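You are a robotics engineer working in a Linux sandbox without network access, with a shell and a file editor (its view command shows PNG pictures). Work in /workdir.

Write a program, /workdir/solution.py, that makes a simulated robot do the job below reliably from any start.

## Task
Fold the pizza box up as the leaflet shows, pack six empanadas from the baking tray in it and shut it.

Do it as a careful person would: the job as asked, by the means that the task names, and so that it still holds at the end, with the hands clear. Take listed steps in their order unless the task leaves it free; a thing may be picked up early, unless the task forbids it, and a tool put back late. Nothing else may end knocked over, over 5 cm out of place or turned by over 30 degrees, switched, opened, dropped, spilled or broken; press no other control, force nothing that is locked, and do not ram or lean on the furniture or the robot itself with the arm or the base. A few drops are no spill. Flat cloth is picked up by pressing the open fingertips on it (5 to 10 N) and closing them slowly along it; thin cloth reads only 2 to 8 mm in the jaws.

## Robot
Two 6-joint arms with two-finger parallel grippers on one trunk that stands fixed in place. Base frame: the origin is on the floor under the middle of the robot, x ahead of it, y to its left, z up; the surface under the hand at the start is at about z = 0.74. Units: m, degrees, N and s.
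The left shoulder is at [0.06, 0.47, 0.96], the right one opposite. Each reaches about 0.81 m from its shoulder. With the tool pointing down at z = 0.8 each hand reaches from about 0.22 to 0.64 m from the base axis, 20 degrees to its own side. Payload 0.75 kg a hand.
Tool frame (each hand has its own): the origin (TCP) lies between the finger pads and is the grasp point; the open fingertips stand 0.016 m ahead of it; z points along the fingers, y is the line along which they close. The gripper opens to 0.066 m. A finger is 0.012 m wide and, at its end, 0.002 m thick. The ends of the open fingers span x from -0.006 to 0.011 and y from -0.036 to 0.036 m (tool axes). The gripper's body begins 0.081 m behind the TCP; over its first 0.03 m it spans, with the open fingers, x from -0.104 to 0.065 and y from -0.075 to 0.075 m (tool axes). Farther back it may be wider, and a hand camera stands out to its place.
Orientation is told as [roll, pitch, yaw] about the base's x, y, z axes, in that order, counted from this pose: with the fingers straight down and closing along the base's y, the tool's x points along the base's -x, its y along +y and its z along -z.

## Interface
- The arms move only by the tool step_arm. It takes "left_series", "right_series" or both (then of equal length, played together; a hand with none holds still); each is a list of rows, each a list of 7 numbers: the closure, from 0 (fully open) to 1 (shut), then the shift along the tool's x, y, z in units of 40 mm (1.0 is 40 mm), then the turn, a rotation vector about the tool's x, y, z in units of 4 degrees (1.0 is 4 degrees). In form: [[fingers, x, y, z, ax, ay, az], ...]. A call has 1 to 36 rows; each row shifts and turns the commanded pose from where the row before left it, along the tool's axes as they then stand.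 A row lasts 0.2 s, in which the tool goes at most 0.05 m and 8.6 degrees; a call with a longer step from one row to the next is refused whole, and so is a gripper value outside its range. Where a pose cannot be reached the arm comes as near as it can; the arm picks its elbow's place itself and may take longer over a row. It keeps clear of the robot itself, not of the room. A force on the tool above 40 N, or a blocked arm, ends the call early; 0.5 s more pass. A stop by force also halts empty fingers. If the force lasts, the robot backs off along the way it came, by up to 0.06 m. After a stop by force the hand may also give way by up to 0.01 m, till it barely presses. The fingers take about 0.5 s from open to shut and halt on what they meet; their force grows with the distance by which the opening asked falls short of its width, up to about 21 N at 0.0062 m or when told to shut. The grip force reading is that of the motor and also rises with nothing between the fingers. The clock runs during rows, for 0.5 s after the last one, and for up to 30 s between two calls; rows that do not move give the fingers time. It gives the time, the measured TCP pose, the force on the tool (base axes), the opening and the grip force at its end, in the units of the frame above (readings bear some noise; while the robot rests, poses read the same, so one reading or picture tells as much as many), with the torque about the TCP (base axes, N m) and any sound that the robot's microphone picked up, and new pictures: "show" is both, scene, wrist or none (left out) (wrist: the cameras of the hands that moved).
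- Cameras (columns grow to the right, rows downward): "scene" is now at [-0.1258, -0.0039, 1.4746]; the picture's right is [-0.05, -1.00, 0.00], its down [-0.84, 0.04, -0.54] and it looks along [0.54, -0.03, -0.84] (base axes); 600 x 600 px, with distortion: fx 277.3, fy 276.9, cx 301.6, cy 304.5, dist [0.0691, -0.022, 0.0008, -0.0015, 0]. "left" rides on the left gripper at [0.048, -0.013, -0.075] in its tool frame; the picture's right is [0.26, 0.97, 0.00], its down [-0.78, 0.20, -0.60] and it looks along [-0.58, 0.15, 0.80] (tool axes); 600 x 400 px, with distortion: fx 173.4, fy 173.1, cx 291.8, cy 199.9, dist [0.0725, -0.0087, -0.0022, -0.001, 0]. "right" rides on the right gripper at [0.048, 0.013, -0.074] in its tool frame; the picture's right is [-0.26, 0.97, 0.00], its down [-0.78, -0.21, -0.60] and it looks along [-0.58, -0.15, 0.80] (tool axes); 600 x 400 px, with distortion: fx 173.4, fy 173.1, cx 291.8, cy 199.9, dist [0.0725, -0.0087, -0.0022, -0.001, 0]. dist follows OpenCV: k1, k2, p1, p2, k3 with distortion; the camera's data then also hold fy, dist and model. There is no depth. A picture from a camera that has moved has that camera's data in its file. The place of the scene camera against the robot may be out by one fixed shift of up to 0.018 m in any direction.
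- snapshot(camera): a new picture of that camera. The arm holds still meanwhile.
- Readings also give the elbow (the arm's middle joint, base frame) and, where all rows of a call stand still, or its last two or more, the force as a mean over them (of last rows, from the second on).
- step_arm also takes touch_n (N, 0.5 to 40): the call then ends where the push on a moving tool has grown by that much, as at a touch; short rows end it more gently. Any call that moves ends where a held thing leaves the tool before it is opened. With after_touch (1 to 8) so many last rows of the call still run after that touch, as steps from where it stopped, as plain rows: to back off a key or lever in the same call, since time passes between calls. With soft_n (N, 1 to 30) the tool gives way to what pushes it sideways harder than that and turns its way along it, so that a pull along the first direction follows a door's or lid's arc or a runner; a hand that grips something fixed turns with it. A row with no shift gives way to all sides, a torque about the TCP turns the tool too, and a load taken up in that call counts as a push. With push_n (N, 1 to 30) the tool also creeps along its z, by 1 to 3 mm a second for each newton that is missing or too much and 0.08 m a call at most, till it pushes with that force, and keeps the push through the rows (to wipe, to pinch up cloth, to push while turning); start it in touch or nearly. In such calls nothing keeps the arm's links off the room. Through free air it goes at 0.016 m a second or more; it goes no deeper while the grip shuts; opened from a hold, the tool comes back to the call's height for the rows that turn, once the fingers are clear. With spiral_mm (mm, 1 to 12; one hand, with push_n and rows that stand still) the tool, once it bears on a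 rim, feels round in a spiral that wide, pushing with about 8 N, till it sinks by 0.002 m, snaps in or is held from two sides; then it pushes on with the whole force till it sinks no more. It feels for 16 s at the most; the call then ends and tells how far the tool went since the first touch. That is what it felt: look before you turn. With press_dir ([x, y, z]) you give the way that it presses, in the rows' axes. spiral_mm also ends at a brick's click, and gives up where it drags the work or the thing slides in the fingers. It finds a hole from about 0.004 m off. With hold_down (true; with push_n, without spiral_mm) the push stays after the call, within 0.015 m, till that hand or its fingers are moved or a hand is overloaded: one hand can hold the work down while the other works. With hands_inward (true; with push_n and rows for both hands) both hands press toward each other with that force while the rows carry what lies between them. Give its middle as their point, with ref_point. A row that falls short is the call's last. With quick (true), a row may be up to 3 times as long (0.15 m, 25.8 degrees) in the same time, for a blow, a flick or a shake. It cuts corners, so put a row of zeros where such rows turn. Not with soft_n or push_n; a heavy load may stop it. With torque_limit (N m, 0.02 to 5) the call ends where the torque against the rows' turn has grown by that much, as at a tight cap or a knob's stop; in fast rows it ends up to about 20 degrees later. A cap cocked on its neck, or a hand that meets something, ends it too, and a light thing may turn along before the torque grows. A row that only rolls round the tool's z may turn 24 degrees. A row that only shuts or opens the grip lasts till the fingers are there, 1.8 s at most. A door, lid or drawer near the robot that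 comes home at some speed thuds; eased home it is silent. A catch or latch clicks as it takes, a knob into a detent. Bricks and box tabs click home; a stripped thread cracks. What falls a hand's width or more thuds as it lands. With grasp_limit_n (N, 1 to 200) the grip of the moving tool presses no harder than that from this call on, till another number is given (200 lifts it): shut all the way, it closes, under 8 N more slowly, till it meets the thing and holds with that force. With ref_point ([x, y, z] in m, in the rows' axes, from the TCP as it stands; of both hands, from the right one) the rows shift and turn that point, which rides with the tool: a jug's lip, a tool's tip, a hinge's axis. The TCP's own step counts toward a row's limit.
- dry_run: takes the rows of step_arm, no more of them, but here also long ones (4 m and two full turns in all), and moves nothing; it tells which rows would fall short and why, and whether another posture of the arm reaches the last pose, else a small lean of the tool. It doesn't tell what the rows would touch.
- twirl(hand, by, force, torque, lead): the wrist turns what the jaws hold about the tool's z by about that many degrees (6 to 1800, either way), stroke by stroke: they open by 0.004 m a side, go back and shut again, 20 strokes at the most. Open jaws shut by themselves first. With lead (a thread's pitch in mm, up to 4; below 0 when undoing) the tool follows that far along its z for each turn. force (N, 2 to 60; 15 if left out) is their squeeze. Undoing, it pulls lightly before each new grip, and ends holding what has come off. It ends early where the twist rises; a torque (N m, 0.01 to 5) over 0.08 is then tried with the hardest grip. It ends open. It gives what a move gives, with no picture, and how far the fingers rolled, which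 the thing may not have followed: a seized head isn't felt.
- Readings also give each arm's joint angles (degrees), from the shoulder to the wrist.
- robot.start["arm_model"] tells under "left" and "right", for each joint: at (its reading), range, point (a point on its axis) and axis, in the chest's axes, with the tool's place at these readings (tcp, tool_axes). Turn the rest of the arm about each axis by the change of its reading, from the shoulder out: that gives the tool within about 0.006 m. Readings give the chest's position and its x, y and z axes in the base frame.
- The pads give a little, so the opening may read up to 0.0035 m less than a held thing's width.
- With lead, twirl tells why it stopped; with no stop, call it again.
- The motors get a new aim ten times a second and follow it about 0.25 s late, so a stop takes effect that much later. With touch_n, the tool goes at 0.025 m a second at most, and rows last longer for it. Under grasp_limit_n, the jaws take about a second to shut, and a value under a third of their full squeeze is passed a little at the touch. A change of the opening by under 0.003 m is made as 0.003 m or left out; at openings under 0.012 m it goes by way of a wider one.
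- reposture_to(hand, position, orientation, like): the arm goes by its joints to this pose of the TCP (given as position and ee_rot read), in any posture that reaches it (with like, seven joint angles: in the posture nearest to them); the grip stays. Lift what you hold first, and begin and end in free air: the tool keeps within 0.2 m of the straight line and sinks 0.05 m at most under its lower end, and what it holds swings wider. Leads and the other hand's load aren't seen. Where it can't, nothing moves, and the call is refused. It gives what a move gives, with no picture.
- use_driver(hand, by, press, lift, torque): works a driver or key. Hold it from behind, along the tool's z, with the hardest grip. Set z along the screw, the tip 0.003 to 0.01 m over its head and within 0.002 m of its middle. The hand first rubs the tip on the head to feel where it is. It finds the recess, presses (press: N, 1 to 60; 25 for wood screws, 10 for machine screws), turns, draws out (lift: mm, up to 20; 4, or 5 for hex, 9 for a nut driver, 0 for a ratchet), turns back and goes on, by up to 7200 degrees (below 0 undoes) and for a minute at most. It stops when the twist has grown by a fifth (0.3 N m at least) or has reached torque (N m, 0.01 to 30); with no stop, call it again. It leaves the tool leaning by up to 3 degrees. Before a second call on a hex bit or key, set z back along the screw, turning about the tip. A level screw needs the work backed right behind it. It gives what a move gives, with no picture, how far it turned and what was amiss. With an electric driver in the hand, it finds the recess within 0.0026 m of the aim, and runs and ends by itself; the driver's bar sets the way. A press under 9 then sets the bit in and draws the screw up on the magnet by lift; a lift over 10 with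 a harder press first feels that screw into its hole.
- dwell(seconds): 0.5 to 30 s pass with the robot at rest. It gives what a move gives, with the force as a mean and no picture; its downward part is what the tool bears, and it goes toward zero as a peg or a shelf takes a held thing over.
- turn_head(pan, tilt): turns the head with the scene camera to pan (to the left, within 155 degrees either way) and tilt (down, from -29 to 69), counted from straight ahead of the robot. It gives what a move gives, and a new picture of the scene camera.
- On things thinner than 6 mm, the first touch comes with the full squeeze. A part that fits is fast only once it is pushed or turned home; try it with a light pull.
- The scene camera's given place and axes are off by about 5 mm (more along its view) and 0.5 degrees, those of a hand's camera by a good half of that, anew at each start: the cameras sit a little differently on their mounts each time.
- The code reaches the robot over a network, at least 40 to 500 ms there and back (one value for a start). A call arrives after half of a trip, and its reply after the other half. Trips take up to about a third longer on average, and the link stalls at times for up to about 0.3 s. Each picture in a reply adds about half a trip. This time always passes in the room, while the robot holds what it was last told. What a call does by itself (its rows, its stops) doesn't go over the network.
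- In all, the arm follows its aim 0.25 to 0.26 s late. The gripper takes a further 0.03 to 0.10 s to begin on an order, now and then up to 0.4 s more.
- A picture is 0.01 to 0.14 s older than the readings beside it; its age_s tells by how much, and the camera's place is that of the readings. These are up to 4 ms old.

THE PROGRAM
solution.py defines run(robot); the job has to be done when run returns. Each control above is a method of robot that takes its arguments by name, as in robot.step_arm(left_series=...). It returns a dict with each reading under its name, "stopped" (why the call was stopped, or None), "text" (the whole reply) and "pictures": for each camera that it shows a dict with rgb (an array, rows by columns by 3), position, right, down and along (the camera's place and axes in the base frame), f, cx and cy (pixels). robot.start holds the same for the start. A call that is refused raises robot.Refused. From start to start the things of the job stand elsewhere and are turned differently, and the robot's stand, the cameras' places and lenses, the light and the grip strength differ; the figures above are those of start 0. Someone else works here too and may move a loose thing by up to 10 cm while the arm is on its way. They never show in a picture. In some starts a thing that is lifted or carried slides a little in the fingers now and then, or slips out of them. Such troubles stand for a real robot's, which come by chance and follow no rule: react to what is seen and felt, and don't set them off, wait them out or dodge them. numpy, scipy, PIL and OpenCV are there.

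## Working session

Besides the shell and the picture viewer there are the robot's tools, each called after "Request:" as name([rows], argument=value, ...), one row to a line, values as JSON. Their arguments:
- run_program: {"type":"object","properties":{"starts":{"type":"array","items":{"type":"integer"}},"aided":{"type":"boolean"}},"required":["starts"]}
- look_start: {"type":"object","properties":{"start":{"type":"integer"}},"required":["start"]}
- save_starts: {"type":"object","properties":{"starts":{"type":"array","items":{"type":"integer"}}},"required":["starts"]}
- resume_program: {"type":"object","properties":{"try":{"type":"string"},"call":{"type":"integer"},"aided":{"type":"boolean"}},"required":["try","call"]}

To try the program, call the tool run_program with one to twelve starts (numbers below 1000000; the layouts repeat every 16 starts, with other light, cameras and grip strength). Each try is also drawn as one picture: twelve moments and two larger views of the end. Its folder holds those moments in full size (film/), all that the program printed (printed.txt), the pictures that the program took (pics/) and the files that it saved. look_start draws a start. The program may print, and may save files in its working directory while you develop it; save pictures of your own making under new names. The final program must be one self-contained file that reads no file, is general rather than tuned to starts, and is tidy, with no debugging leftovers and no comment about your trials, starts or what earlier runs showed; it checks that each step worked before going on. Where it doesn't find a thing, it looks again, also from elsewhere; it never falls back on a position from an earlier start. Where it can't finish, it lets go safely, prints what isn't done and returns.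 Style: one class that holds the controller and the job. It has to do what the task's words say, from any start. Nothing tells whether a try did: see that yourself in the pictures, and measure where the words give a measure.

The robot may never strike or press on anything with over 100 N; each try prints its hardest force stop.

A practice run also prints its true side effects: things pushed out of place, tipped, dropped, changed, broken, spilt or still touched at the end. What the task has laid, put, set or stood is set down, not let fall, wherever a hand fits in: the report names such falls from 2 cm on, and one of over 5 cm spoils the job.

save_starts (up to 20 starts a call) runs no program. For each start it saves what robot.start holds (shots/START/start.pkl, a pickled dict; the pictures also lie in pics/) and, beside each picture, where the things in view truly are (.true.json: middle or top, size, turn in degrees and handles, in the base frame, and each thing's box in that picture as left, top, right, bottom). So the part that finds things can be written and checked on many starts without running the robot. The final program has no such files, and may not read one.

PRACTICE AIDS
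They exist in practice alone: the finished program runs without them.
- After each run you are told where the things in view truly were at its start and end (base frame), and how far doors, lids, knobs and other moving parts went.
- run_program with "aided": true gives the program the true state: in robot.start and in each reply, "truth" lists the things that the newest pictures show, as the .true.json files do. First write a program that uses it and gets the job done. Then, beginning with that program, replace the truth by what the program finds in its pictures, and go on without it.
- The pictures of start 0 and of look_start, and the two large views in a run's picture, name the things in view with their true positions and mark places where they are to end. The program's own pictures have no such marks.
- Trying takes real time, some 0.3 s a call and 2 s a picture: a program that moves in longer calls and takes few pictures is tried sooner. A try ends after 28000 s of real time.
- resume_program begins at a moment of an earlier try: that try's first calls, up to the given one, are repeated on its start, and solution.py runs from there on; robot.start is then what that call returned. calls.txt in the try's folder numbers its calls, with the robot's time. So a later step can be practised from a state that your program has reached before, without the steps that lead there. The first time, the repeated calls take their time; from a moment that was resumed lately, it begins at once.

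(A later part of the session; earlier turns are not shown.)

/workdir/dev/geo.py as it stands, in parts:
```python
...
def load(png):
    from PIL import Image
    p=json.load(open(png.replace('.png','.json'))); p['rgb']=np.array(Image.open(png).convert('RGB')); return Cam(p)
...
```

```bash
cd /workdir; cat dev/two.py dev/lid.py dev/t_shut.py
```

```text
def leaning(h,p,least=0):
    v=(p-shoulder(h))*[1,1,0]; u=unit(v)
    a=max(np.radians(least),np.arcsin(np.clip((np.linalg.norm(v)-0.535)/0.2156,0,0.75)))
    return tool(u*np.sin(a)-Z*np.cos(a),np.cross(Z,u))
def hold(s,h,spot,F=15,least=20):
    c,B=s.box(); P=c+B@np.array(spot,float); R=leaning(h,P,least); t=np.array([0.011,0,0.016])
    over(s,h,at(P+Z*0.02,R,t),jaws=0.03); s.settle(h,tries=1)
    s.go(h,at(P+Z*0.002,R,t),load=(Z*4,t),step=0.006); P=s.point(h,t)
    s.go(h,at(P,R,t),load=(Z*F,t),rows=3); s.show('hold',h)
def rise(s,h,z=0.88,jaws=None):
    p,R=s.aim[h]; s.go(h,(p+Z*0.004,R),(np.r_[p[:2],z],R),jaws=jaws)
def park(s,h):
    rise(s,h); p=np.array([0.33,-0.3*SIDE[h]-0.08,0.92]); s.go(h,(p,leaning(h,p)),step=0.04,turn=8)
def ear(s,h,sx,sy,name,top=150):
    s.snap(h,'scene'); c,B=s.box(); K=c+B@np.array([sx*0.1065,sy*0.1085,0.049]); t=np.array([0.0025,0,-0.004])
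    def pt(a):
        a=np.radians(a); e=np.cos(a)*sy*Y-np.sin(a)*sx*X; m=-np.sin(a)*sy*Y-np.cos(a)*sx*X
        return K+B@(0.036*e-0.011*m)
    A=np.r_[np.arange(min(s.ang(name),60)-25,top,12),top]; P=[pt(a) for a in A]
    R=leaning(h,max(P,key=lambda p:np.linalg.norm((p-shoulder(h))[:2])),8)
    over(s,h,at(P[0],R,t),jaws=0.0); s.settle(h,tries=1)
    s.go(h,*[at(p,R,t) for p in P]); s.settle(h,tries=1); s.show('ear',h,0,[h])
    s.go(h,*[at(pt(a),R,t) for a in (top-20,top-40,top-60,top-75)]); rise(s,h,0.85); s.show('ear done',h,0,[h,'scene'])
def chain(s,h,x=-0.02):
    s.snap(h,'scene'); c,B=s.box(); n=B@Y; ax=np.cross(n,Z); side=-1
    RR=lambda a: rot(ax,a)@tool(-Z,-n*side)
    O=tip(-side,WIDE); K=c+B@np.array([x,0.111,0.0015]); E=K+n*0.112
    dirn=lambda a: n*np.cos(np.radians(a))+Z*np.sin(np.radians(a))
    over(s,h,at(E+Z*0.012,RR(-40),O),jaws=WIDE); s.settle(h,tries=2)
    s.go(h,at(E-Z*0.001,RR(-40),O),load=(Z*2,O),step=0.004); E[2]=s.point(h,O)[2]; s.show('down',h,-side)
    s.go(h,at(E-n*0.020,RR(-40),O),load=(Z*2,O),step=0.003); s.show('under',h,-side,[h])
    for a in (8,18,30,45,60,75,90):
        s.go(h,*[at(K+dirn(b)*0.086+dirn(b-90)*0.002,RR(-40+b/6),O) for b in (a-5,a)],load=(dirn(a-90)*2,O),step=0.006); s.show('arc%d'%a,h,-side,[h])
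    p,R=s.aim[h]; s.go(h,(p+n*0.03,R),(p+n*0.07+Z*0.02,R)); s.show('back',h,0,[h,'scene'])
def roll(s,h,x=-0.02,deep=0.002):
    s.snap(h,'scene'); c,B=s.box(); n=B@Y; ax=np.cross(n,Z); side=-1
    RR=lambda a: rot(ax,a)@tool(-Z,-n*side)
    K=c+B@np.array([x,0.111,0.0015]); H=K+Z*0.049; dirn=lambda a: n*np.cos(np.radians(a))+Z*np.sin(np.radians(a))
    I=tip(side,WIDE); a0=min(60,s.ang('front wall'))-12
    first=[at(K+dirn(a)*0.088+dirn(a-90)*0.004,RR(-25),I) for a in np.linspace(a0,90,6)]
    over(s,h,(first[0][0]+n*0.03,first[0][1]),z=0.88,jaws=WIDE); s.go(h,*first,step=0.01); s.settle(h,tries=1)
    for a,r in ((120,0.042),(145,0.040),(160,0.038)):
        s.go(h,at(H+dirn(a)*r+dirn(a-90)*0.002,RR(-30),I),step=0.005,load=(dirn(a-90)*0.25/r,I))
    def to(dy,z,al,F,pre=0.001,show=True):
        P=H-n*dy+Z*z; w=(dy+0.0015)/np.cos(np.radians(al))
        for _ in range(2):
            if s.go(h,at(P,RR(al),tip(side,w)),jaws=[w-pre],rows=4,load=(Z*F+n*1,tip(side,w))): break
        if show: s.show('in%d,%d F%d'%(dy*1000,z*1000,F),h,side,[h])
        return s.point(h,tip(side,s.width(h)))[2]-P[2]
    for a in ((0.036,0.012,-30,7),(0.026,0.008,-30,10),(0.020,0.005,-30,12),(0.020,deep,-30,13),(0.030,0.0,-25,9),(0.042,-0.002,-20,7),(0.048,-0.008,-12,6),(0.046,-0.018,-5,6)): to(*a,show=False)
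    for a in ((0.042,-0.026,0,7),(0.036,-0.032,0,9),(0.031,-0.038,0,12),(0.029,-0.046,0,14)): to(*a)
    p,R=s.aim[h]
    s.go(h,(p,R),rows=3,load=(Z*2,tip())); s.show('eased',h,side,[h])
    for w in (0.024,0.018,0.012,0.006,0.002,0.002,0.002):
        s.go(h,(p+n*(0.03-max(0.009,min(w+0.008,s.width(h))))/2,R),jaws=[w],rows=5,load=(Z*1,tip())); s.show('sh%d'%(w*1000),h,side,[h])
    s.go(h,s.aim[h],rows=2); s.grip(h,0.04); rise(s,h); s.show('done',h,side,[h,'scene'])
def seat(s,h,F=28):
    s.snap(h,'scene'); c,B=s.box(); P=c+B@np.array([0,0.106,0.053]); R=tool(-Z,B@X); t=tip()
    over(s,h,at(P+Z*0.015,R),jaws=0.05); s.settle(h,tries=2)
    s.go(h,at(P,R),load=(Z*5,t),step=0.005); s.show('touch',h,0,[h]); P=s.point(h,t)
    for f in (12,20,F):
        s.go(h,at(P-Z*0.001,R),load=(Z*f,t),rows=3); s.show('press',h,0,[h])
    rise(s,h); s.show('done',h,0,[h,'scene'])
def clamp(s,h,sx,y=-0.085):
    s.snap(h,'scene'); c,B=s.box(); P=c+B@np.array([sx*0.1065,y,0.018]); R=tool(-Z,-B@X); t=tip()
    over(s,h,at(P+Z*0.045,R),jaws=0.04); s.settle(h,tries=2); s.go(h,at(P,R)); s.settle(h,tries=1)
    s.grip(h,0); s.go(h,at(P,R),load=(Z*8,t),rows=2); s.show('clamp',h,0,[h])
def unclamp(s,h):
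    s.go(h,s.aim[h],rows=2); s.grip(h,0.03); rise(s,h,0.86)
def lidpoint(c,B,back,lid,r,up=0.0,x=0.0):
    a,b=np.radians([back,back+lid])
    return c+B@np.array([x,-0.112-0.0505*np.cos(a)-r*np.cos(b)+up*np.sin(b),0.0015+0.0505*np.sin(a)+r*np.sin(b)+up*np.cos(b)])
def hoist(s,h,top=80,low=24):
    s.snap(h,'scene'); c,B=s.box(); n=-B@Y; ax=np.cross(n,Z); f=max(62,s.ang('lid flap'))
    def pose(b,lid):
        R=rot(ax,b+f-90); return at(lidpoint(c,B,b-lid,lid,0.2095)+R@Z*0.018,R@rot(n,np.interp(b,[45,75],[0,18]))@tool(-Z,-n))
    p,R=pose(0,0)
    over(s,h,(p-R[:,2]*0.04,R),jaws=0.04); s.settle(h,tries=2); s.go(h,(p,R)); s.settle(h,tries=1)
    s.grip(h,0,grasp_limit_n=10); s.show('grip',h,0,[h])
    s.go(h,*[pose(b,min(13,0.45*b)) for b in np.linspace(5,top,17)],step=0.012); s.show('up',h,0,[h,'scene'])
    s.go(h,*[pose(b,0) for b in np.arange(top-10,low-1,-4)],step=0.012); s.show('dn',h,0,[h])
    s.grip(h,0.04); p,R=s.aim[h]; s.go(h,(p-R[:,2]*0.06,R)); s.show('free',h,0,[h,'scene'])
def shut(s,h,steps,r=0.18,first=True):
    c,B=s.box(); n=-B@Y; ax=np.cross(n,Z); t=tip()
    RR=lambda a: rot(ax,a)@tool(-Z,-n*1)
    def pose(b):
        lid=max(min(12,0.2*b),b-90); return at(lidpoint(c,B,b-lid,lid,np.interp(b,[110,140],[0.188,r]),-0.003),RR(-45))
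    if first:
        P=lidpoint(c,B,0,0,0.26,0.03)
        over(s,h,at(P,RR(-45)),z=0.95,jaws=0.0); s.b=15; s.go(h,pose(15))
    for b in steps:
        s.go(h,*[pose(a) for a in np.linspace(s.b,b,int(abs(b-s.b)/4)+2)[1:]],step=0.012); s.b=b; s.show('lid%d'%b,h,0,['left','scene'])
def shift(s,h,goal,yaw=0):
    s.snap(h,'scene'); c,B=s.box(); k=np.array([0,0.107,0.022]); R=tool(-Z,B@Y); t=tip(); B2=rot(Z,yaw)
    over(s,h,at(c+B@k+Z*0.045,R),jaws=0.04); s.settle(h,tries=2); s.go(h,at(c+B@k,R)); s.settle(h,tries=1)
    s.grip(h,0,grasp_limit_n=200); s.go(h,at(np.r_[goal,TABLE]+B2@k,tool(-Z,B2@Y)),step=0.01,turn=2); s.settle(h,tries=1)
    s.grip(h,0.035); rise(s,h,0.85); s.show('shift',h,0,[h,'scene'])
def carry(s,h,e,spot,lean):
    c,B=s.box(); P=np.r_[e['centre'][:2],0.7475]; u=rot(Z,e['yaw'])@X
    if u@(P-shoulder(h))<0: u=-u
    RR=lambda u: tool(u*np.sin(np.radians(lean))-Z*np.cos(np.radians(lean)),np.cross(Z,u))
    t=np.array([0.0,0,0.012]); R=RR(u); P+=Z*(0.002+0.007*np.sin(np.radians(lean)))
    over(s,h,at(P+Z*0.04,R,t),jaws=0.058); s.settle(h,tries=2); s.snap(h); s.go(h,at(P,R,t),step=0.012); s.settle(h,tries=1)
    s.grip(h,0,grasp_limit_n=4); s.show('got',h,0,[h])
    Q=c+B@np.array(spot)+Z*(P[2]-0.741); R2=RR(-B@Y)
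    over(s,h,at(Q+Z*0.02,R2,t),z=0.87); s.settle(h,tries=1); s.go(h,at(Q,R2,t),step=0.008); s.settle(h,tries=1); s.show('set',h,0,[h])
    s.grip(h,s.width(h)+0.014); rise(s,h,0.87)
def flatten(s,h,K,n,L,side,name,top=168,F=20):
    s.snap(h,'scene'); th0=s.ang(name); c,B=s.box(); n=B@np.array(n,float); K=c+B@np.array(K,float); ax=np.cross(n,Z); log=[]
    RR=lambda a: rot(ax,a)@tool(-Z,-n*side)
    w=WIDE; I=tip(side,w); d=L+0.003; P=K-n*d; s.H=n*0
    over(s,h,at(P+Z*(L+0.008),RR(0),I),jaws=w); s.settle(h,tries=2)
    s.go(h,at(P+Z*0.008,RR(0),I),at(P+Z*0.002,RR(0),I),load=(Z*5,I),step=0.006)
    P=s.point(h,I); s.push=12; bear(s,h,P,RR(0),side,w,15,rows=2); d=(K-P)@n; r=L-0.012
    for th in np.r_[th0+3,np.arange(100,top-5,15),top]:
        u,v=edge(r,d,th,0); v=max(v+0.001,0.001); a=min(38,np.degrees(np.arctan2(v,u))) if th>90 else 20
        wg=max(np.hypot(u,v),gap(L,d,th,a)) if th<90+a else np.hypot(u,v)
        bear(s,h,P,RR(a),side,wg,np.interp(th,[100,150],[15,F]),jaws=[min(WIDE,wg-0.001)],turn=3,rows=2); s.snap(h)
        log.append('%d:%.0f[%.0f] %.0f/%.0f/%.0f'%(a,th,s.ang(name),(s.width(h)-wg)*1000,s.now[h+'_grip_force'],s.force(h)[2]))
    away(s,h,P,side)
    s.go(h,at(P+Z*0.08,RR(0),tip(side,WIDE))); s.snap(h,'scene'); print(name,'d%.0f'%(d*1000),' '.join(log),'-> %.1f'%s.ang(name),np.round(s.box()[0][:2]*1000))
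def unbend(s,h,to):
    s.snap(h,'scene'); c,B=s.box(); n=-B@Y; ax=np.cross(n,Z); K=lidpoint(c,B,0,0,0.211)
    pose=lambda a: at(K+rot(ax,a)@Z*0.02,rot(ax,a)@tool(-Z,-n))
    p=pose(0); over(s,h,(p[0]+Z*0.04,p[1]),jaws=0.04); s.settle(h,tries=2); s.go(h,p); s.grip(h,0,grasp_limit_n=200)
    s.go(h,pose(-20),pose(-40),pose(to-90)); s.show('unbend',h,0,[h]); s.go(h,pose(-30)); s.grip(h,0.04); p,R=s.aim[h]; s.go(h,(p-R[:,2]*0.05,R)); s.show('unbent',h,0,[h,'scene'])
def flappoint(c,B,lid,flap,d,out=0.002,back=89):
    a=np.radians(back+lid+flap)
    return lidpoint(c,B,back,lid,0.2095)+B@np.array([0,-d*np.cos(a)-out*np.sin(a),d*np.sin(a)-out*np.cos(a)])
def tuck(s,l,h):
    c,B=s.box(); n=B@Y; side=-1; ax=np.cross(n,Z)
    RR=lambda a: rot(ax,-a)@tool(-Z,-n*side)
    top=lambda lid: lidpoint(c,B,90,lid,0.185,-0.002)
    def pose(lid,V):
        v=V-top(lid); w=np.linalg.norm(v)
        return at(top(lid),RR(np.degrees(np.arcsin(-v[2]/w))),tip(side,w)),w
    I=tip(side,WIDE); p0,R0=s.aim[l]; P=top(60)
    s.go(l,(p0+n*0.04+Z*0.01,R0),(p0+n*0.08+Z*0.12,R0),at(P+n*0.06+Z*0.03,RR(15),I),at(P+Z*0.02,RR(15),I),jaws=[0,0,WIDE,WIDE]); s.settle(l,tries=1); s.show('above',l,side,[l,'scene'])
    s.go(l,at(top(64),RR(15),I),step=0.008); s.show('on',l,side,[l,'scene'])
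    Rr=tool(-Z*0.866+n*0.5,B@X); Q=c+B@np.array([0,-0.126,0.02]); p,R0=s.aim[h]
    s.go(h,(p-R0[:,2]*0.04,R0),at(Q-n*0.03+Z*0.10,Rr),at(Q-n*0.02,Rr),at(Q+n*0.004,Rr),jaws=0.05); s.show('back',h,0,[h,l,'scene'])
    for a,b,d in ((68,75,.03),(72,92,.028),(76,97,.026),(80,95,.025),(82,92,.022),(84,88,.017)):
        p,w=pose(a,flappoint(c,B,a,b,d,back=90)); s.go(l,p,jaws=[w],step=0.004,rows=3,load=(n*3+Z*(a>79)*3,tip(-side,w))); s.show('tuck%d,%d'%(a,b),l,side,[l,'scene'])
    for a,y in ((86,0.112),(87,0.135)):
        p,w=pose(a,c+B@np.array([0,y,0.056])); s.go(l,p,jaws=[min(w,WIDE)],rows=4,load=(Z*4,tip(side,w))); s.show('wide',l,side,[l,'scene'])
    s.go(l,at(top(90),RR(12),I),jaws=[WIDE],step=0.004,load=(Z*8,I)); s.show('press',l,side,[l,h,'scene'])
    p,R=s.aim[h]; s.go(h,(p-n*0.03,R)); rise(s,h,0.85); s.show('right off',l,side,[l,h,'scene'])
    p,R=s.aim[l]; s.go(l,(p+Z*0.02,R),step=0.004); s.show('up',l,0,[l,h,'scene']); rise(s,l,0.95)
def run(robot):
    s=Dev(robot); h='right'; s.verbose=False; l='left'
    s.reposture('right',[0.38,-0.52,0.98],DOWN)
    s.reposture('left',[0.36,0.16,0.90],DOWN)
    s.show('start',h,0,['left','right','scene'])
    c,B=s.box(); P=c+B@np.array([0,0.116,0.03]); R=tool(-Z-B@Y,B@Y)
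    s.go(l,at(P+B@Y*0.01+Z*0.08,R),at(P+B@Y*0.01,R),at(P,R),jaws=0.0); s.show('stop',l,0,[l])
    shut(s,h,[125,150],r=0.10)
    if s.ang('lid')<55: return
    tuck(s,l,h); robot.dwell(seconds=5); s.show('end',h,0,['left',h,'scene'])
```

```bash
cd /workdir; cat dev/geo.py dev/pnp.py dev/bundle.py dev/mont.py; cat dev/t_roll.py; ls shots/0 shots/0/pics; python3 -c "
import json;d=json.load(open('shots/0/pics/000_scene.true.json'));print(json.dumps(d)[:3000])"
```

```text
import numpy as np, cv2, json, pickle
from scipy.spatial.transform import Rotation as Rot
class Cam:
    def __init__(s,p):
        s.pos=np.array(p['position'],float)
        s.R=np.array([p['right'],p['down'],p['along']],float)
        s.K=np.array([[p['f'],0,p['cx']],[0,p.get('fy',p['f']),p['cy']],[0,0,1.]])
        s.d=np.array(p.get('dist',[0]*5),float)
        s.rgb=p.get('rgb')
    def proj(s,P):
        P=np.atleast_2d(np.array(P,float)); c=(P-s.pos)@s.R.T
        return cv2.projectPoints(c.reshape(-1,1,3),np.zeros(3),np.zeros(3),s.K,s.d)[0].reshape(-1,2)
    def rays(s,uv):
        uv=np.array(uv,float).reshape(-1,1,2)
        n=cv2.undistortPointsIter(uv,s.K,s.d,None,None,(3,40,1e-9)).reshape(-1,2)
        return np.c_[n,np.ones(len(n))]@s.R
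    def onz(s,uv,z):
        r=s.rays(uv); return s.pos+r*((z-s.pos[2])/r[:,2:3])
def load(png):
    from PIL import Image
    p=json.load(open(png.replace('.png','.json'))); p['rgb']=np.array(Image.open(png).convert('RGB')); return Cam(p)
def start(i): return pickle.load(open(f'/workdir/shots/{i}/start.pkl','rb'))
def ortho(c,x0,x1,y0,y1,z,res=0.001):
    xs=np.arange(x1,x0,-res); ys=np.arange(y1,y0,-res)
    X,Y=np.meshgrid(xs,ys,indexing='ij')
    P=np.c_[X.ravel(),Y.ravel(),np.full(X.size,z)]
    q=(P-c.pos)@c.R.T
    ok=q[:,2]>0.01
    x=q[:,0]/np.maximum(q[:,2],1e-3);y=q[:,1]/np.maximum(q[:,2],1e-3);r2=x*x+y*y
    k1,k2,p1,p2,k3=c.d
    g=1+k1*r2+k2*r2*r2
    u=c.K[0,0]*(x*g+2*p1*x*y+p2*(r2+2*x*x))+c.K[0,2];v=c.K[1,1]*(y*g+p1*(r2+2*y*y)+2*p2*x*y)+c.K[1,2]
    u[~ok|(r2>5)]=-10
    return cv2.remap(c.rgb,u.reshape(X.shape).astype('f'),v.reshape(X.shape).astype('f'),cv2.INTER_CUBIC)
import numpy as np,cv2,pickle
from scipy.spatial.transform import Rotation as Rot
from scipy.ndimage import map_coordinates
from geo import *
from kin import *
# half outline (x>0), from the front to the back, mm
HALF=np.array([(0,214.8),(41,214.8),(43,218.4),(75,218.4),(77,214.8),(103,214.8),(106,168),(109,164.8),(143.6,164.8),(154,146.8),(154,108),(156,108),(156,-109),(154,-109),(154,-146),(143.6,-164.8),(109,-164.8),(102,-171),(112,-173),(122,-178),(136,-194),(143,-212),(143,-350.5),(102.5,-366),(102,-372),(97,-373),(86,-414),(0,-414)],float)/1000
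def segs(H):
    P=np.vstack([H,(H*[-1,1])[::-1][1:-1]]); return P,np.roll(P,-1,0)
def samples(H,ds=0.004):
    A,B=segs(H); out=[]
    for i,(a,b) in enumerate(zip(A,B)):
        L=np.linalg.norm(b-a)
        if L<0.008: continue
        n=max(1,int((L-0.004)/ds))
        for t in (np.arange(n)+.5)/n:
            t=(0.002+t*(L-0.004))/L; d=(b-a)/L
            out.append((*(a+t*(b-a)),-d[1],d[0],i,t))
    return np.array(out)
def project(c,q):
    z=np.maximum(q[:,2],1e-3);x=q[:,0]/z;y=q[:,1]/z;r2=np.minimum(x*x+y*y,6)
    k1,k2,p1,p2,k3=c.d; g=1+k1*r2+k2*r2*r2
    uv=np.c_[c.K[0,0]*(x*g+2*p1*x*y+p2*(r2+2*x*x))+c.K[0,2],c.K[1,1]*(y*g+p1*(r2+2*y*y)+2*p2*x*y)+c.K[1,2]]
    uv[(q[:,2]<0.01)|(r2>=5)]=-999
    return uv
def fit(c,T,S,ranges=(28,20,14,8,5,3,3),top=0.0015,prior=(0.015,0.07)):
    """T=(R,t): box->world. returns corrected camera (R rows, pos)"""
    gray=np.log(cv2.GaussianBlur(c.rgb.astype('f').mean(2),(0,0),0.7)+8)
    P=np.c_[S[:,:2],np.full(len(S),top)]@T[0].T+T[1]; N=np.c_[S[:,2:4],np.zeros(len(S))]@T[0].T
    D=np.cross(N,[0,0,1.])
    x=np.zeros(6); H,W=gray.shape
    def pr(x,P): return project(c,(P-c.pos-x[:3])@(c.R@Rot.from_rotvec(x[3:]).as_matrix().T).T)
    for rg in ranges:
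        uv=pr(x,P); t=pr(x,P+D*1e-3)-uv; t/=np.linalg.norm(t,axis=1)[:,None]+1e-9
        n=np.c_[-t[:,1],t[:,0]]; n*=np.sign(((pr(x,P+N*1e-3)-uv)*n).sum(1))[:,None]
        k=np.arange(-rg-2,rg+2.1,0.5); G=uv[:,None]+n[:,None]*k[None,:,None]
        v=sum(map_coordinates(gray,[G[...,1]+o*t[:,1:2],G[...,0]+o*t[:,0:1]],order=1,cval=np.nan) for o in (-1,0,1))/3
        g=v[:,:-4]-v[:,4:]; lo=np.log(75)
        g=np.where((np.nan_to_num(np.minimum(v[:,4:],np.roll(v,-3,1)[:,4:]))>lo)&(np.nan_to_num(v[:,:-4])>np.log(140)),np.nan_to_num(g),0)
        kk=k[2:-2]; j=np.argmax(np.minimum(g,0.35)*np.exp(-0.5*(kk/rg)**2)+0.2*g,1); j=np.clip(j,1,len(kk)-2); i=np.arange(len(S))
        a,b,d=g[i,j-1],g[i,j],g[i,j+1]; off=kk[j]+0.5*np.clip(0.5*(a-d)/np.minimum(a-2*b+d,-1e-6),-1,1)
        ok=(b>0.08)&(a>0)&(d>0); tgt=uv+n*off[:,None]
        for it in range(4):
            u=pr(x,P); r=((tgt-u)*n).sum(1)
            J=np.array([((pr(x+e*1e-5,P)-u)*n).sum(1)/1e-5 for e in np.eye(6)]).T
            sg=max(0.4,rg/5); w=ok/(1+(r/sg)**2)/sg**2
            Pi=np.diag([prior[0]**-2]*3+[prior[1]**-2]*3)*4
            A=J.T@(J*w[:,None])+Pi; x=x+np.linalg.solve(A,J.T@(w*r)-Pi@x)
    good=ok&(abs(r)<1.2)
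    return dict(x=x,n=good.sum(),nok=ok.sum(),rms=np.sqrt(np.mean(r[good]**2)),cov=np.linalg.inv(A),uv=u,tgt=tgt,ok=ok,good=good,r=r,nrm=n,P=P,
                R=c.R@Rot.from_rotvec(x[3:]).as_matrix().T,pos=c.pos+x[:3])
if __name__=='__main__':
    from PIL import Image
    np.set_printoptions(precision=1,suppress=True,linewidth=160)
    S=samples(HALF); res={}
    for st in (0,12,3):
        D=pickle.load(open(f'../runs/005_start{st}/cal.pkl','rb')); T=(np.eye(3),np.array(D['box']['centre'])+[0,0,0.0005])
        ims=[]
        for d in D['data']:
            if d['pic'] is None: continue
            c=Cam(d['pic']); f=fit(c,T,S); f['d']=d; res.setdefault(st,[]).append(f)
            if st==0: print(d['h'][0],np.degrees(d['q']),f['x'][:3]*1000,np.degrees(f['x'][3:]),f['n'],f['nok'],round(f['rms'],2),np.sqrt(np.diag(f['cov']))[:3]*1000)
            im=c.rgb.copy()
            for u,g in zip(f['uv'],f['good']): cv2.circle(im,tuple(int(round(a)) for a in u),1,(0,200,0) if g else (255,0,0),-1)
            ims.append(im)
        if st==0: Image.fromarray(np.vstack([np.hstack(ims[i:i+3]) for i in (0,6,18)])).save('../pics/a.png')
    pickle.dump(res,open('pnp.pkl','wb'))
from pnp import *
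from scipy.optimize import least_squares
np.set_printoptions(precision=2,suppress=True,linewidth=170)
res=pickle.load(open('pnp.pkl','rb')); S=samples(HALF)
def lever(h,q):
    P,R,pts,ax=frames(h,q); lw=(np.cross(pts[3]-pts,[0,0,-1.])*ax).sum(1);lp=(np.cross(P-pts,[0,0,-1.])*ax).sum(1)
    return np.array([0,lw[1],lw[2],lp[3],lp[4],0])
def model(h,d,x):
    q=ik(h,*d['pose']); dr=np.clip((d['qs'][-1]-d['q'])/np.radians(0.3),-1,1)
    lv=lever(h,q)
    p,R=fk(h,q+x[:6]+x[12:18]*lv+x[18:24]*dr+x[24:30]*np.tanh(lv/0.01))
    c=d['pic']; p0,Rm=d['pose']
    cp=Rm.T@(c['position']-p0)+x[6:9]; cR=Rot.from_rotvec(x[9:12]).as_matrix()@Rm.T@np.array([c['right'],c['down'],c['along']]).T
    return p+R@cp,R@cR
def resid(h,F,x):
    out=[]
    for f in F:
        p,R=model(h,f['d'],x); g=f['good']
        u=project(Cam(f['d']['pic']),(f['P'][g]-p)@R); out.append(((f['tgt'][g]-u)*f['nrm'][g]).sum(1))
    return out
if __name__=='__main__':
  for st in res:
    for h in SG:
        F=[f for f in res[st] if f['d']['h']==h]
        for name,use in (('off',[1,1,0,0,0]),('all',[1,1,1,1,0])):
            sg=np.r_[[0.05]*6,[0.003]*3,[0.006]*3,[0.05]*6,[0.02]*6,[0.02]*6]*(np.repeat(use,6)+1e-6)
            r=least_squares(lambda z:np.r_[np.concatenate(resid(h,F,z*sg)),z*3],np.zeros(30),loss='cauchy'); x=r.x*sg
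            print(st,h,name,'rms %.2f med %.2f'%(np.std(r.fun),np.median(abs(r.fun))),np.degrees(x[:6]),x[6:9]*1000,np.degrees(x[9:12]),*[np.degrees(x[6*k:6*k+6]) for k in (2,3,4) if use[k]])
import sys,glob
from PIL import Image,ImageDraw
# usage: mont.py rundir cam idxs [crop l,t,r,b] [scale] [cols]
d,cam=sys.argv[1:3]
fs=sorted(glob.glob(f'/workdir/runs/{d}/pics/*{cam}.png'))
idx=eval('list(range(len(fs)))['+sys.argv[3]+']') if ':' in sys.argv[3] else [int(x) for x in sys.argv[3].split(',')]
crop=eval(sys.argv[4]) if len(sys.argv)>4 and sys.argv[4]!='-' else None
sc=float(sys.argv[5]) if len(sys.argv)>5 else 1
cols=int(sys.argv[6]) if len(sys.argv)>6 else 3
ims=[]
for i in idx:
    im=Image.open(fs[i])
    if 'scene' not in fs[i]: im=im.rotate(180)
    if crop: im=im.crop(crop)
    im=im.resize((int(im.width*sc),int(im.height*sc)),Image.LANCZOS)
    ImageDraw.Draw(im).text((3,3),f'{i} '+fs[i].split('/')[-1][:-4],fill=(255,0,0)); ims.append(im)
w,h=max(i.width for i in ims),max(i.height for i in ims)
W=Image.new('RGB',(w*min(cols,len(ims)),h*((len(ims)+cols-1)//cols)))
for k,im in enumerate(ims): W.paste(im,((k%cols)*w,(k//cols)*h))
W.save('/workdir/pics/a.png'); print(len(fs),W.size)
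def roll(s,h,x=-0.02,deep=0.002):
    s.snap(h,'scene'); c,B=s.box(); n=B@Y; ax=np.cross(n,Z); side=-1
    RR=lambda a: rot(ax,a)@tool(-Z,-n*side)
    K=c+B@np.array([x,0.111,0.0015]); H=K+Z*0.049; dirn=lambda a: n*np.cos(np.radians(a))+Z*np.sin(np.radians(a))
    I=tip(side,WIDE); a0=min(60,s.ang('front wall'))-12
    first=[at(K+dirn(a)*0.088+dirn(a-90)*0.004,RR(-25),I) for a in np.linspace(a0,90,6)]
    over(s,h,(first[0][0]+n*0.03,first[0][1]),z=0.88,jaws=WIDE); s.go(h,*first,step=0.01); s.settle(h,tries=1)
    for a,r in ((120,0.042),(145,0.040),(160,0.038)):
        s.go(h,at(H+dirn(a)*r+dirn(a-90)*0.002,RR(-30),I),step=0.005,load=(dirn(a-90)*0.25/r,I))
    def to(dy,z,al,F,pre=0.001,show=True):
        P=H-n*dy+Z*z; w=(dy+0.0015)/np.cos(np.radians(al))
        for _ in range(2):
            if s.go(h,at(P,RR(al),tip(side,w)),jaws=[w-pre],rows=4,load=(Z*F+n*1,tip(side,w))): break
        if show: s.show('in%d,%d F%d'%(dy*1000,z*1000,F),h,side,[h])
        return s.point(h,tip(side,s.width(h)))[2]-P[2]
    for a in ((0.036,0.012,-30,7),(0.026,0.008,-30,10),(0.020,0.005,-30,12),(0.020,deep,-30,13),(0.030,0.0,-25,9),(0.042,-0.002,-20,7),(0.048,-0.008,-12,6),(0.046,-0.018,-5,6)): to(*a,show=False)
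    for a in ((0.042,-0.026,0,7),(0.036,-0.032,0,9),(0.031,-0.038,0,12),(0.029,-0.046,0,14)): to(*a)
    p,R=s.aim[h]
    s.go(h,(p,R),rows=3,load=(Z*2,tip())); s.show('eased',h,side,[h])
    for w in (0.024,0.018,0.012,0.006,0.002,0.002,0.002):
        s.go(h,(p+n*(0.03-max(0.009,min(w+0.008,s.width(h))))/2,R),jaws=[w],rows=5,load=(Z*1,tip())); s.show('sh%d'%(w*1000),h,side,[h])
    s.go(h,s.aim[h],rows=2); s.grip(h,0.04); rise(s,h); s.show('done',h,side,[h,'scene'])
def run(robot):
    s=Dev(robot); h='left'; s.verbose=False
    s.jaws['right']=0.03
    s.reposture(h,s.pose(h)[0]+[0,0.02,0.02],s.pose(h)[1])
    s.load['right']=(Z*15,tip()); roll(s,'left')
shots/0:
pics
start.pkl

shots/0/pics:
000_left.json
000_left.png
000_left.true.json
000_right.json
000_right.png
000_right.true.json
000_scene.json
000_scene.png
000_scene.true.json
{"time_s": 0.0, "things": [{"name": "pizza box", "centre": [0.43, -0.1, 0.741], "size": [0.213, 0.223, 0.003], "yaw": -180.0, "tilt": 0, "foot_top_z": [0.74, 0.743], "box": [291, 253, 365, 308]}, {"name": "empanada", "centre": [0.49, 0.329, 0.757], "size": [0.069, 0.038, 0.027], "yaw": -161.0, "tilt": 0, "foot_top_z": [0.744, 0.771], "box": [186, 261, 201, 278]}, {"name": "pizza box inside", "top": [0.43, -0.102, 0.743], "size": [0.186, 0.186], "yaw": -180.0}, {"name": "empanada", "centre": [0.427, 0.233, 0.757], "size": [0.069, 0.038, 0.027], "yaw": 10.0, "tilt": 0, "foot_top_z": [0.744, 0.771], "box": [215, 273, 229, 291]}, {"name": "empanada", "centre": [0.407, 0.307, 0.757], "size": [0.069, 0.038, 0.026], "yaw": 21.0, "tilt": 0, "foot_top_z": [0.744, 0.77], "box": [191, 278, 206, 296]}, {"name": "empanada", "centre": [0.51, 0.255, 0.757], "size": [0.069, 0.038, 0.027], "yaw": 18.0, "tilt": 0, "foot_top_z": [0.744, 0.771], "box": [211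, 254, 226, 271]}, {"name": "empanada", "centre": [0.593, 0.277, 0.757], "size": [0.069, 0.038, 0.027], "yaw": -168.0, "tilt": 0, "foot_top_z": [0.744, 0.771], "box": [207, 238, 220, 254]}, {"name": "empanada", "centre": [0.574, 0.351, 0.757], "size": [0.069, 0.038, 0.026], "yaw": 8.0, "tilt": 0, "foot_top_z": [0.744, 0.77], "box": [185, 242, 199, 258]}, {"name": "pizza box right side", "centre": [0.299, -0.1, 0.741], "moves": "turns", "axis": [0.0, 1.0, 0.0], "pivot": [0.324, -0.1, 0.741], "now": 0.0, "shut_open": [90.0, 0.0], "box": [293, 305, 367, 322]}, {"name": "baking tray", "centre": [0.5, 0.292, 0.746], "size": [0.17, 0.27, 0.012], "yaw": -75.0, "tilt": 0, "foot_top_z": [0.74, 0.752], "box": [176, 233, 239, 305]}, {"name": "pizza box right front ear", "centre": [0.299, 0.037, 0.741], "handles": [[0.303, 0.06, 0.741]], "moves": "turns", "axis": [1.0, 0.0, 0.0], "pivot": [0.298, 0.008, 0.741], "now": -0.0, "shut_open": [90.0, 0.0], "box": [273, 308, 294, 323]}, {"name": "pizza box front wall", "centre": [0.43, 0.036, 0.741], "moves": "turns", "axis": [1.0, 0.0, 0.0], "pivot": [0.43, 0.011, 0.741], "now": -0.0, "shut_open": [90.0, 0.0], "box": [276, 256, 292, 309]}, {"name": "pizza box wall top", "centre": [0.43, 0.064, 0.741], "moves": "turns", "axis": [1.0, 0.0, 0.0], "pivot": [0.43, 0.06, 0.741], "now": 0.0, "shut_open": [90.0, 0.0], "box": [274, 257, 277, 308]}, {"name": "pizza box inner wall", "centre": [0.43, 0.091, 0.741], "handles": [[0.43, 0.107, 0.741]], "moves": "turns", "axis": [1.0, 0.0, 0.0], "pivot": [0.43, 0.067, 0.741], "now": 0.0, "shut_open": [90.0, 0.0], "box": [258, 257, 274, 308]}, {"name": "pizza box right back ear", "centre": [0.299, -0.236, 0.741], "handles": [[0.303, -0.257, 0.741]], "moves": "turns", "axis": [-1.0, 0.0, 0.0], "pivot": [0.298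, -0.209, 0.741], "now": 0.0, "shut_open": [90.0, 0.0], "box": [364, 305, 384, 318]}, {"name": "pizza box back wall", "centre": [0.43, -0.237, 0.741], "moves": "turns", "axis": [-1.0, 0.0, 0.0], "pivot": [0.43, -0.212, 0.741], "now": -0.0, "shut_
```

View /workdir/shots/0/pics/000_scene.png

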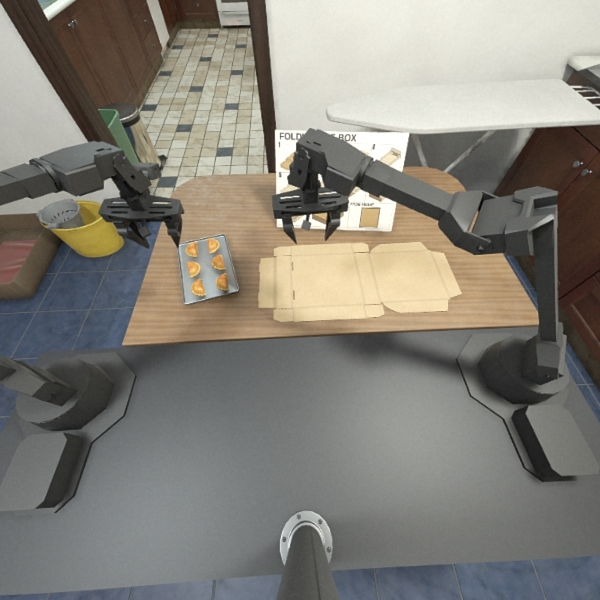

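```bash
cd /workdir; python3 - <<'E'
import glob,pickle,numpy as np
from PIL import Image
ims=[]
D=pickle.load(open('runs/005_start12/cal.pkl','rb'))
print(len(D['data']),[ (d['h'][0],np.round(d['pose'][0],2).tolist()) for d in D['data'] if d['pic'] is not None])
ims.append(Image.fromarray(D['data'][2]['pic']['rgb']))
for r,c,i in (('039','right',-1),('040','left',-1),('057','right',-1)):
    fs=sorted(glob.glob(f'runs/{r}_start0/pics/*{c}.png')); print(r,len(fs)); ims.append(Image.open(fs[i]))
W=Image.new('RGB',(1200,800))
for k,im in enumerate(ims): W.paste(im.rotate(180),((k%2)*600,(k//2)*400))
W.save('pics/a.png')
E
```

```text
100 [('r', [0.35, -0.26, 0.89]), ('r', [0.36, -0.36, 0.88]), ('r', [0.39, -0.01, 0.85]), ('r', [0.43, -0.06, 0.82]), ('r', [0.38, -0.24, 0.88]), ('r', [0.52, -0.01, 0.81]), ('r', [0.35, -0.38, 0.89]), ('r', [0.42, -0.3, 0.86]), ('r', [0.53, -0.25, 0.84]), ('r', [0.46, -0.28, 0.85]), ('r', [0.43, -0.37, 0.9]), ('r', [0.4, -0.27, 0.82]), ('r', [0.55, -0.16, 0.86]), ('r', [0.49, 0.0, 0.89]), ('r', [0.5, -0.4, 0.85]), ('r', [0.43, -0.28, 0.88]), ('l', [0.41, -0.1, 0.85]), ('l', [0.46, 0.09, 0.83]), ('l', [0.41, 0.07, 0.84]), ('l', [0.51, 0.12, 0.84]), ('l', [0.32, 0.08, 0.86]), ('l', [0.43, 0.07, 0.9]), ('l', [0.49, 0.04, 0.85]), ('l', [0.47, 0.06, 0.88]), ('l', [0.5, 0.02, 0.88]), ('l', [0.5, -0.06, 0.86]), ('l', [0.49, -0.06, 0.87]), ('l', [0.44, 0.11, 0.85]), ('l', [0.39, 0.01, 0.81]), ('l', [0.38, 0.05, 0.82]), ('l', [0.36, 0.08, 0.86]), ('l', [0.41, -0.11, 0.82])]
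039 6
040 31
057 8
```

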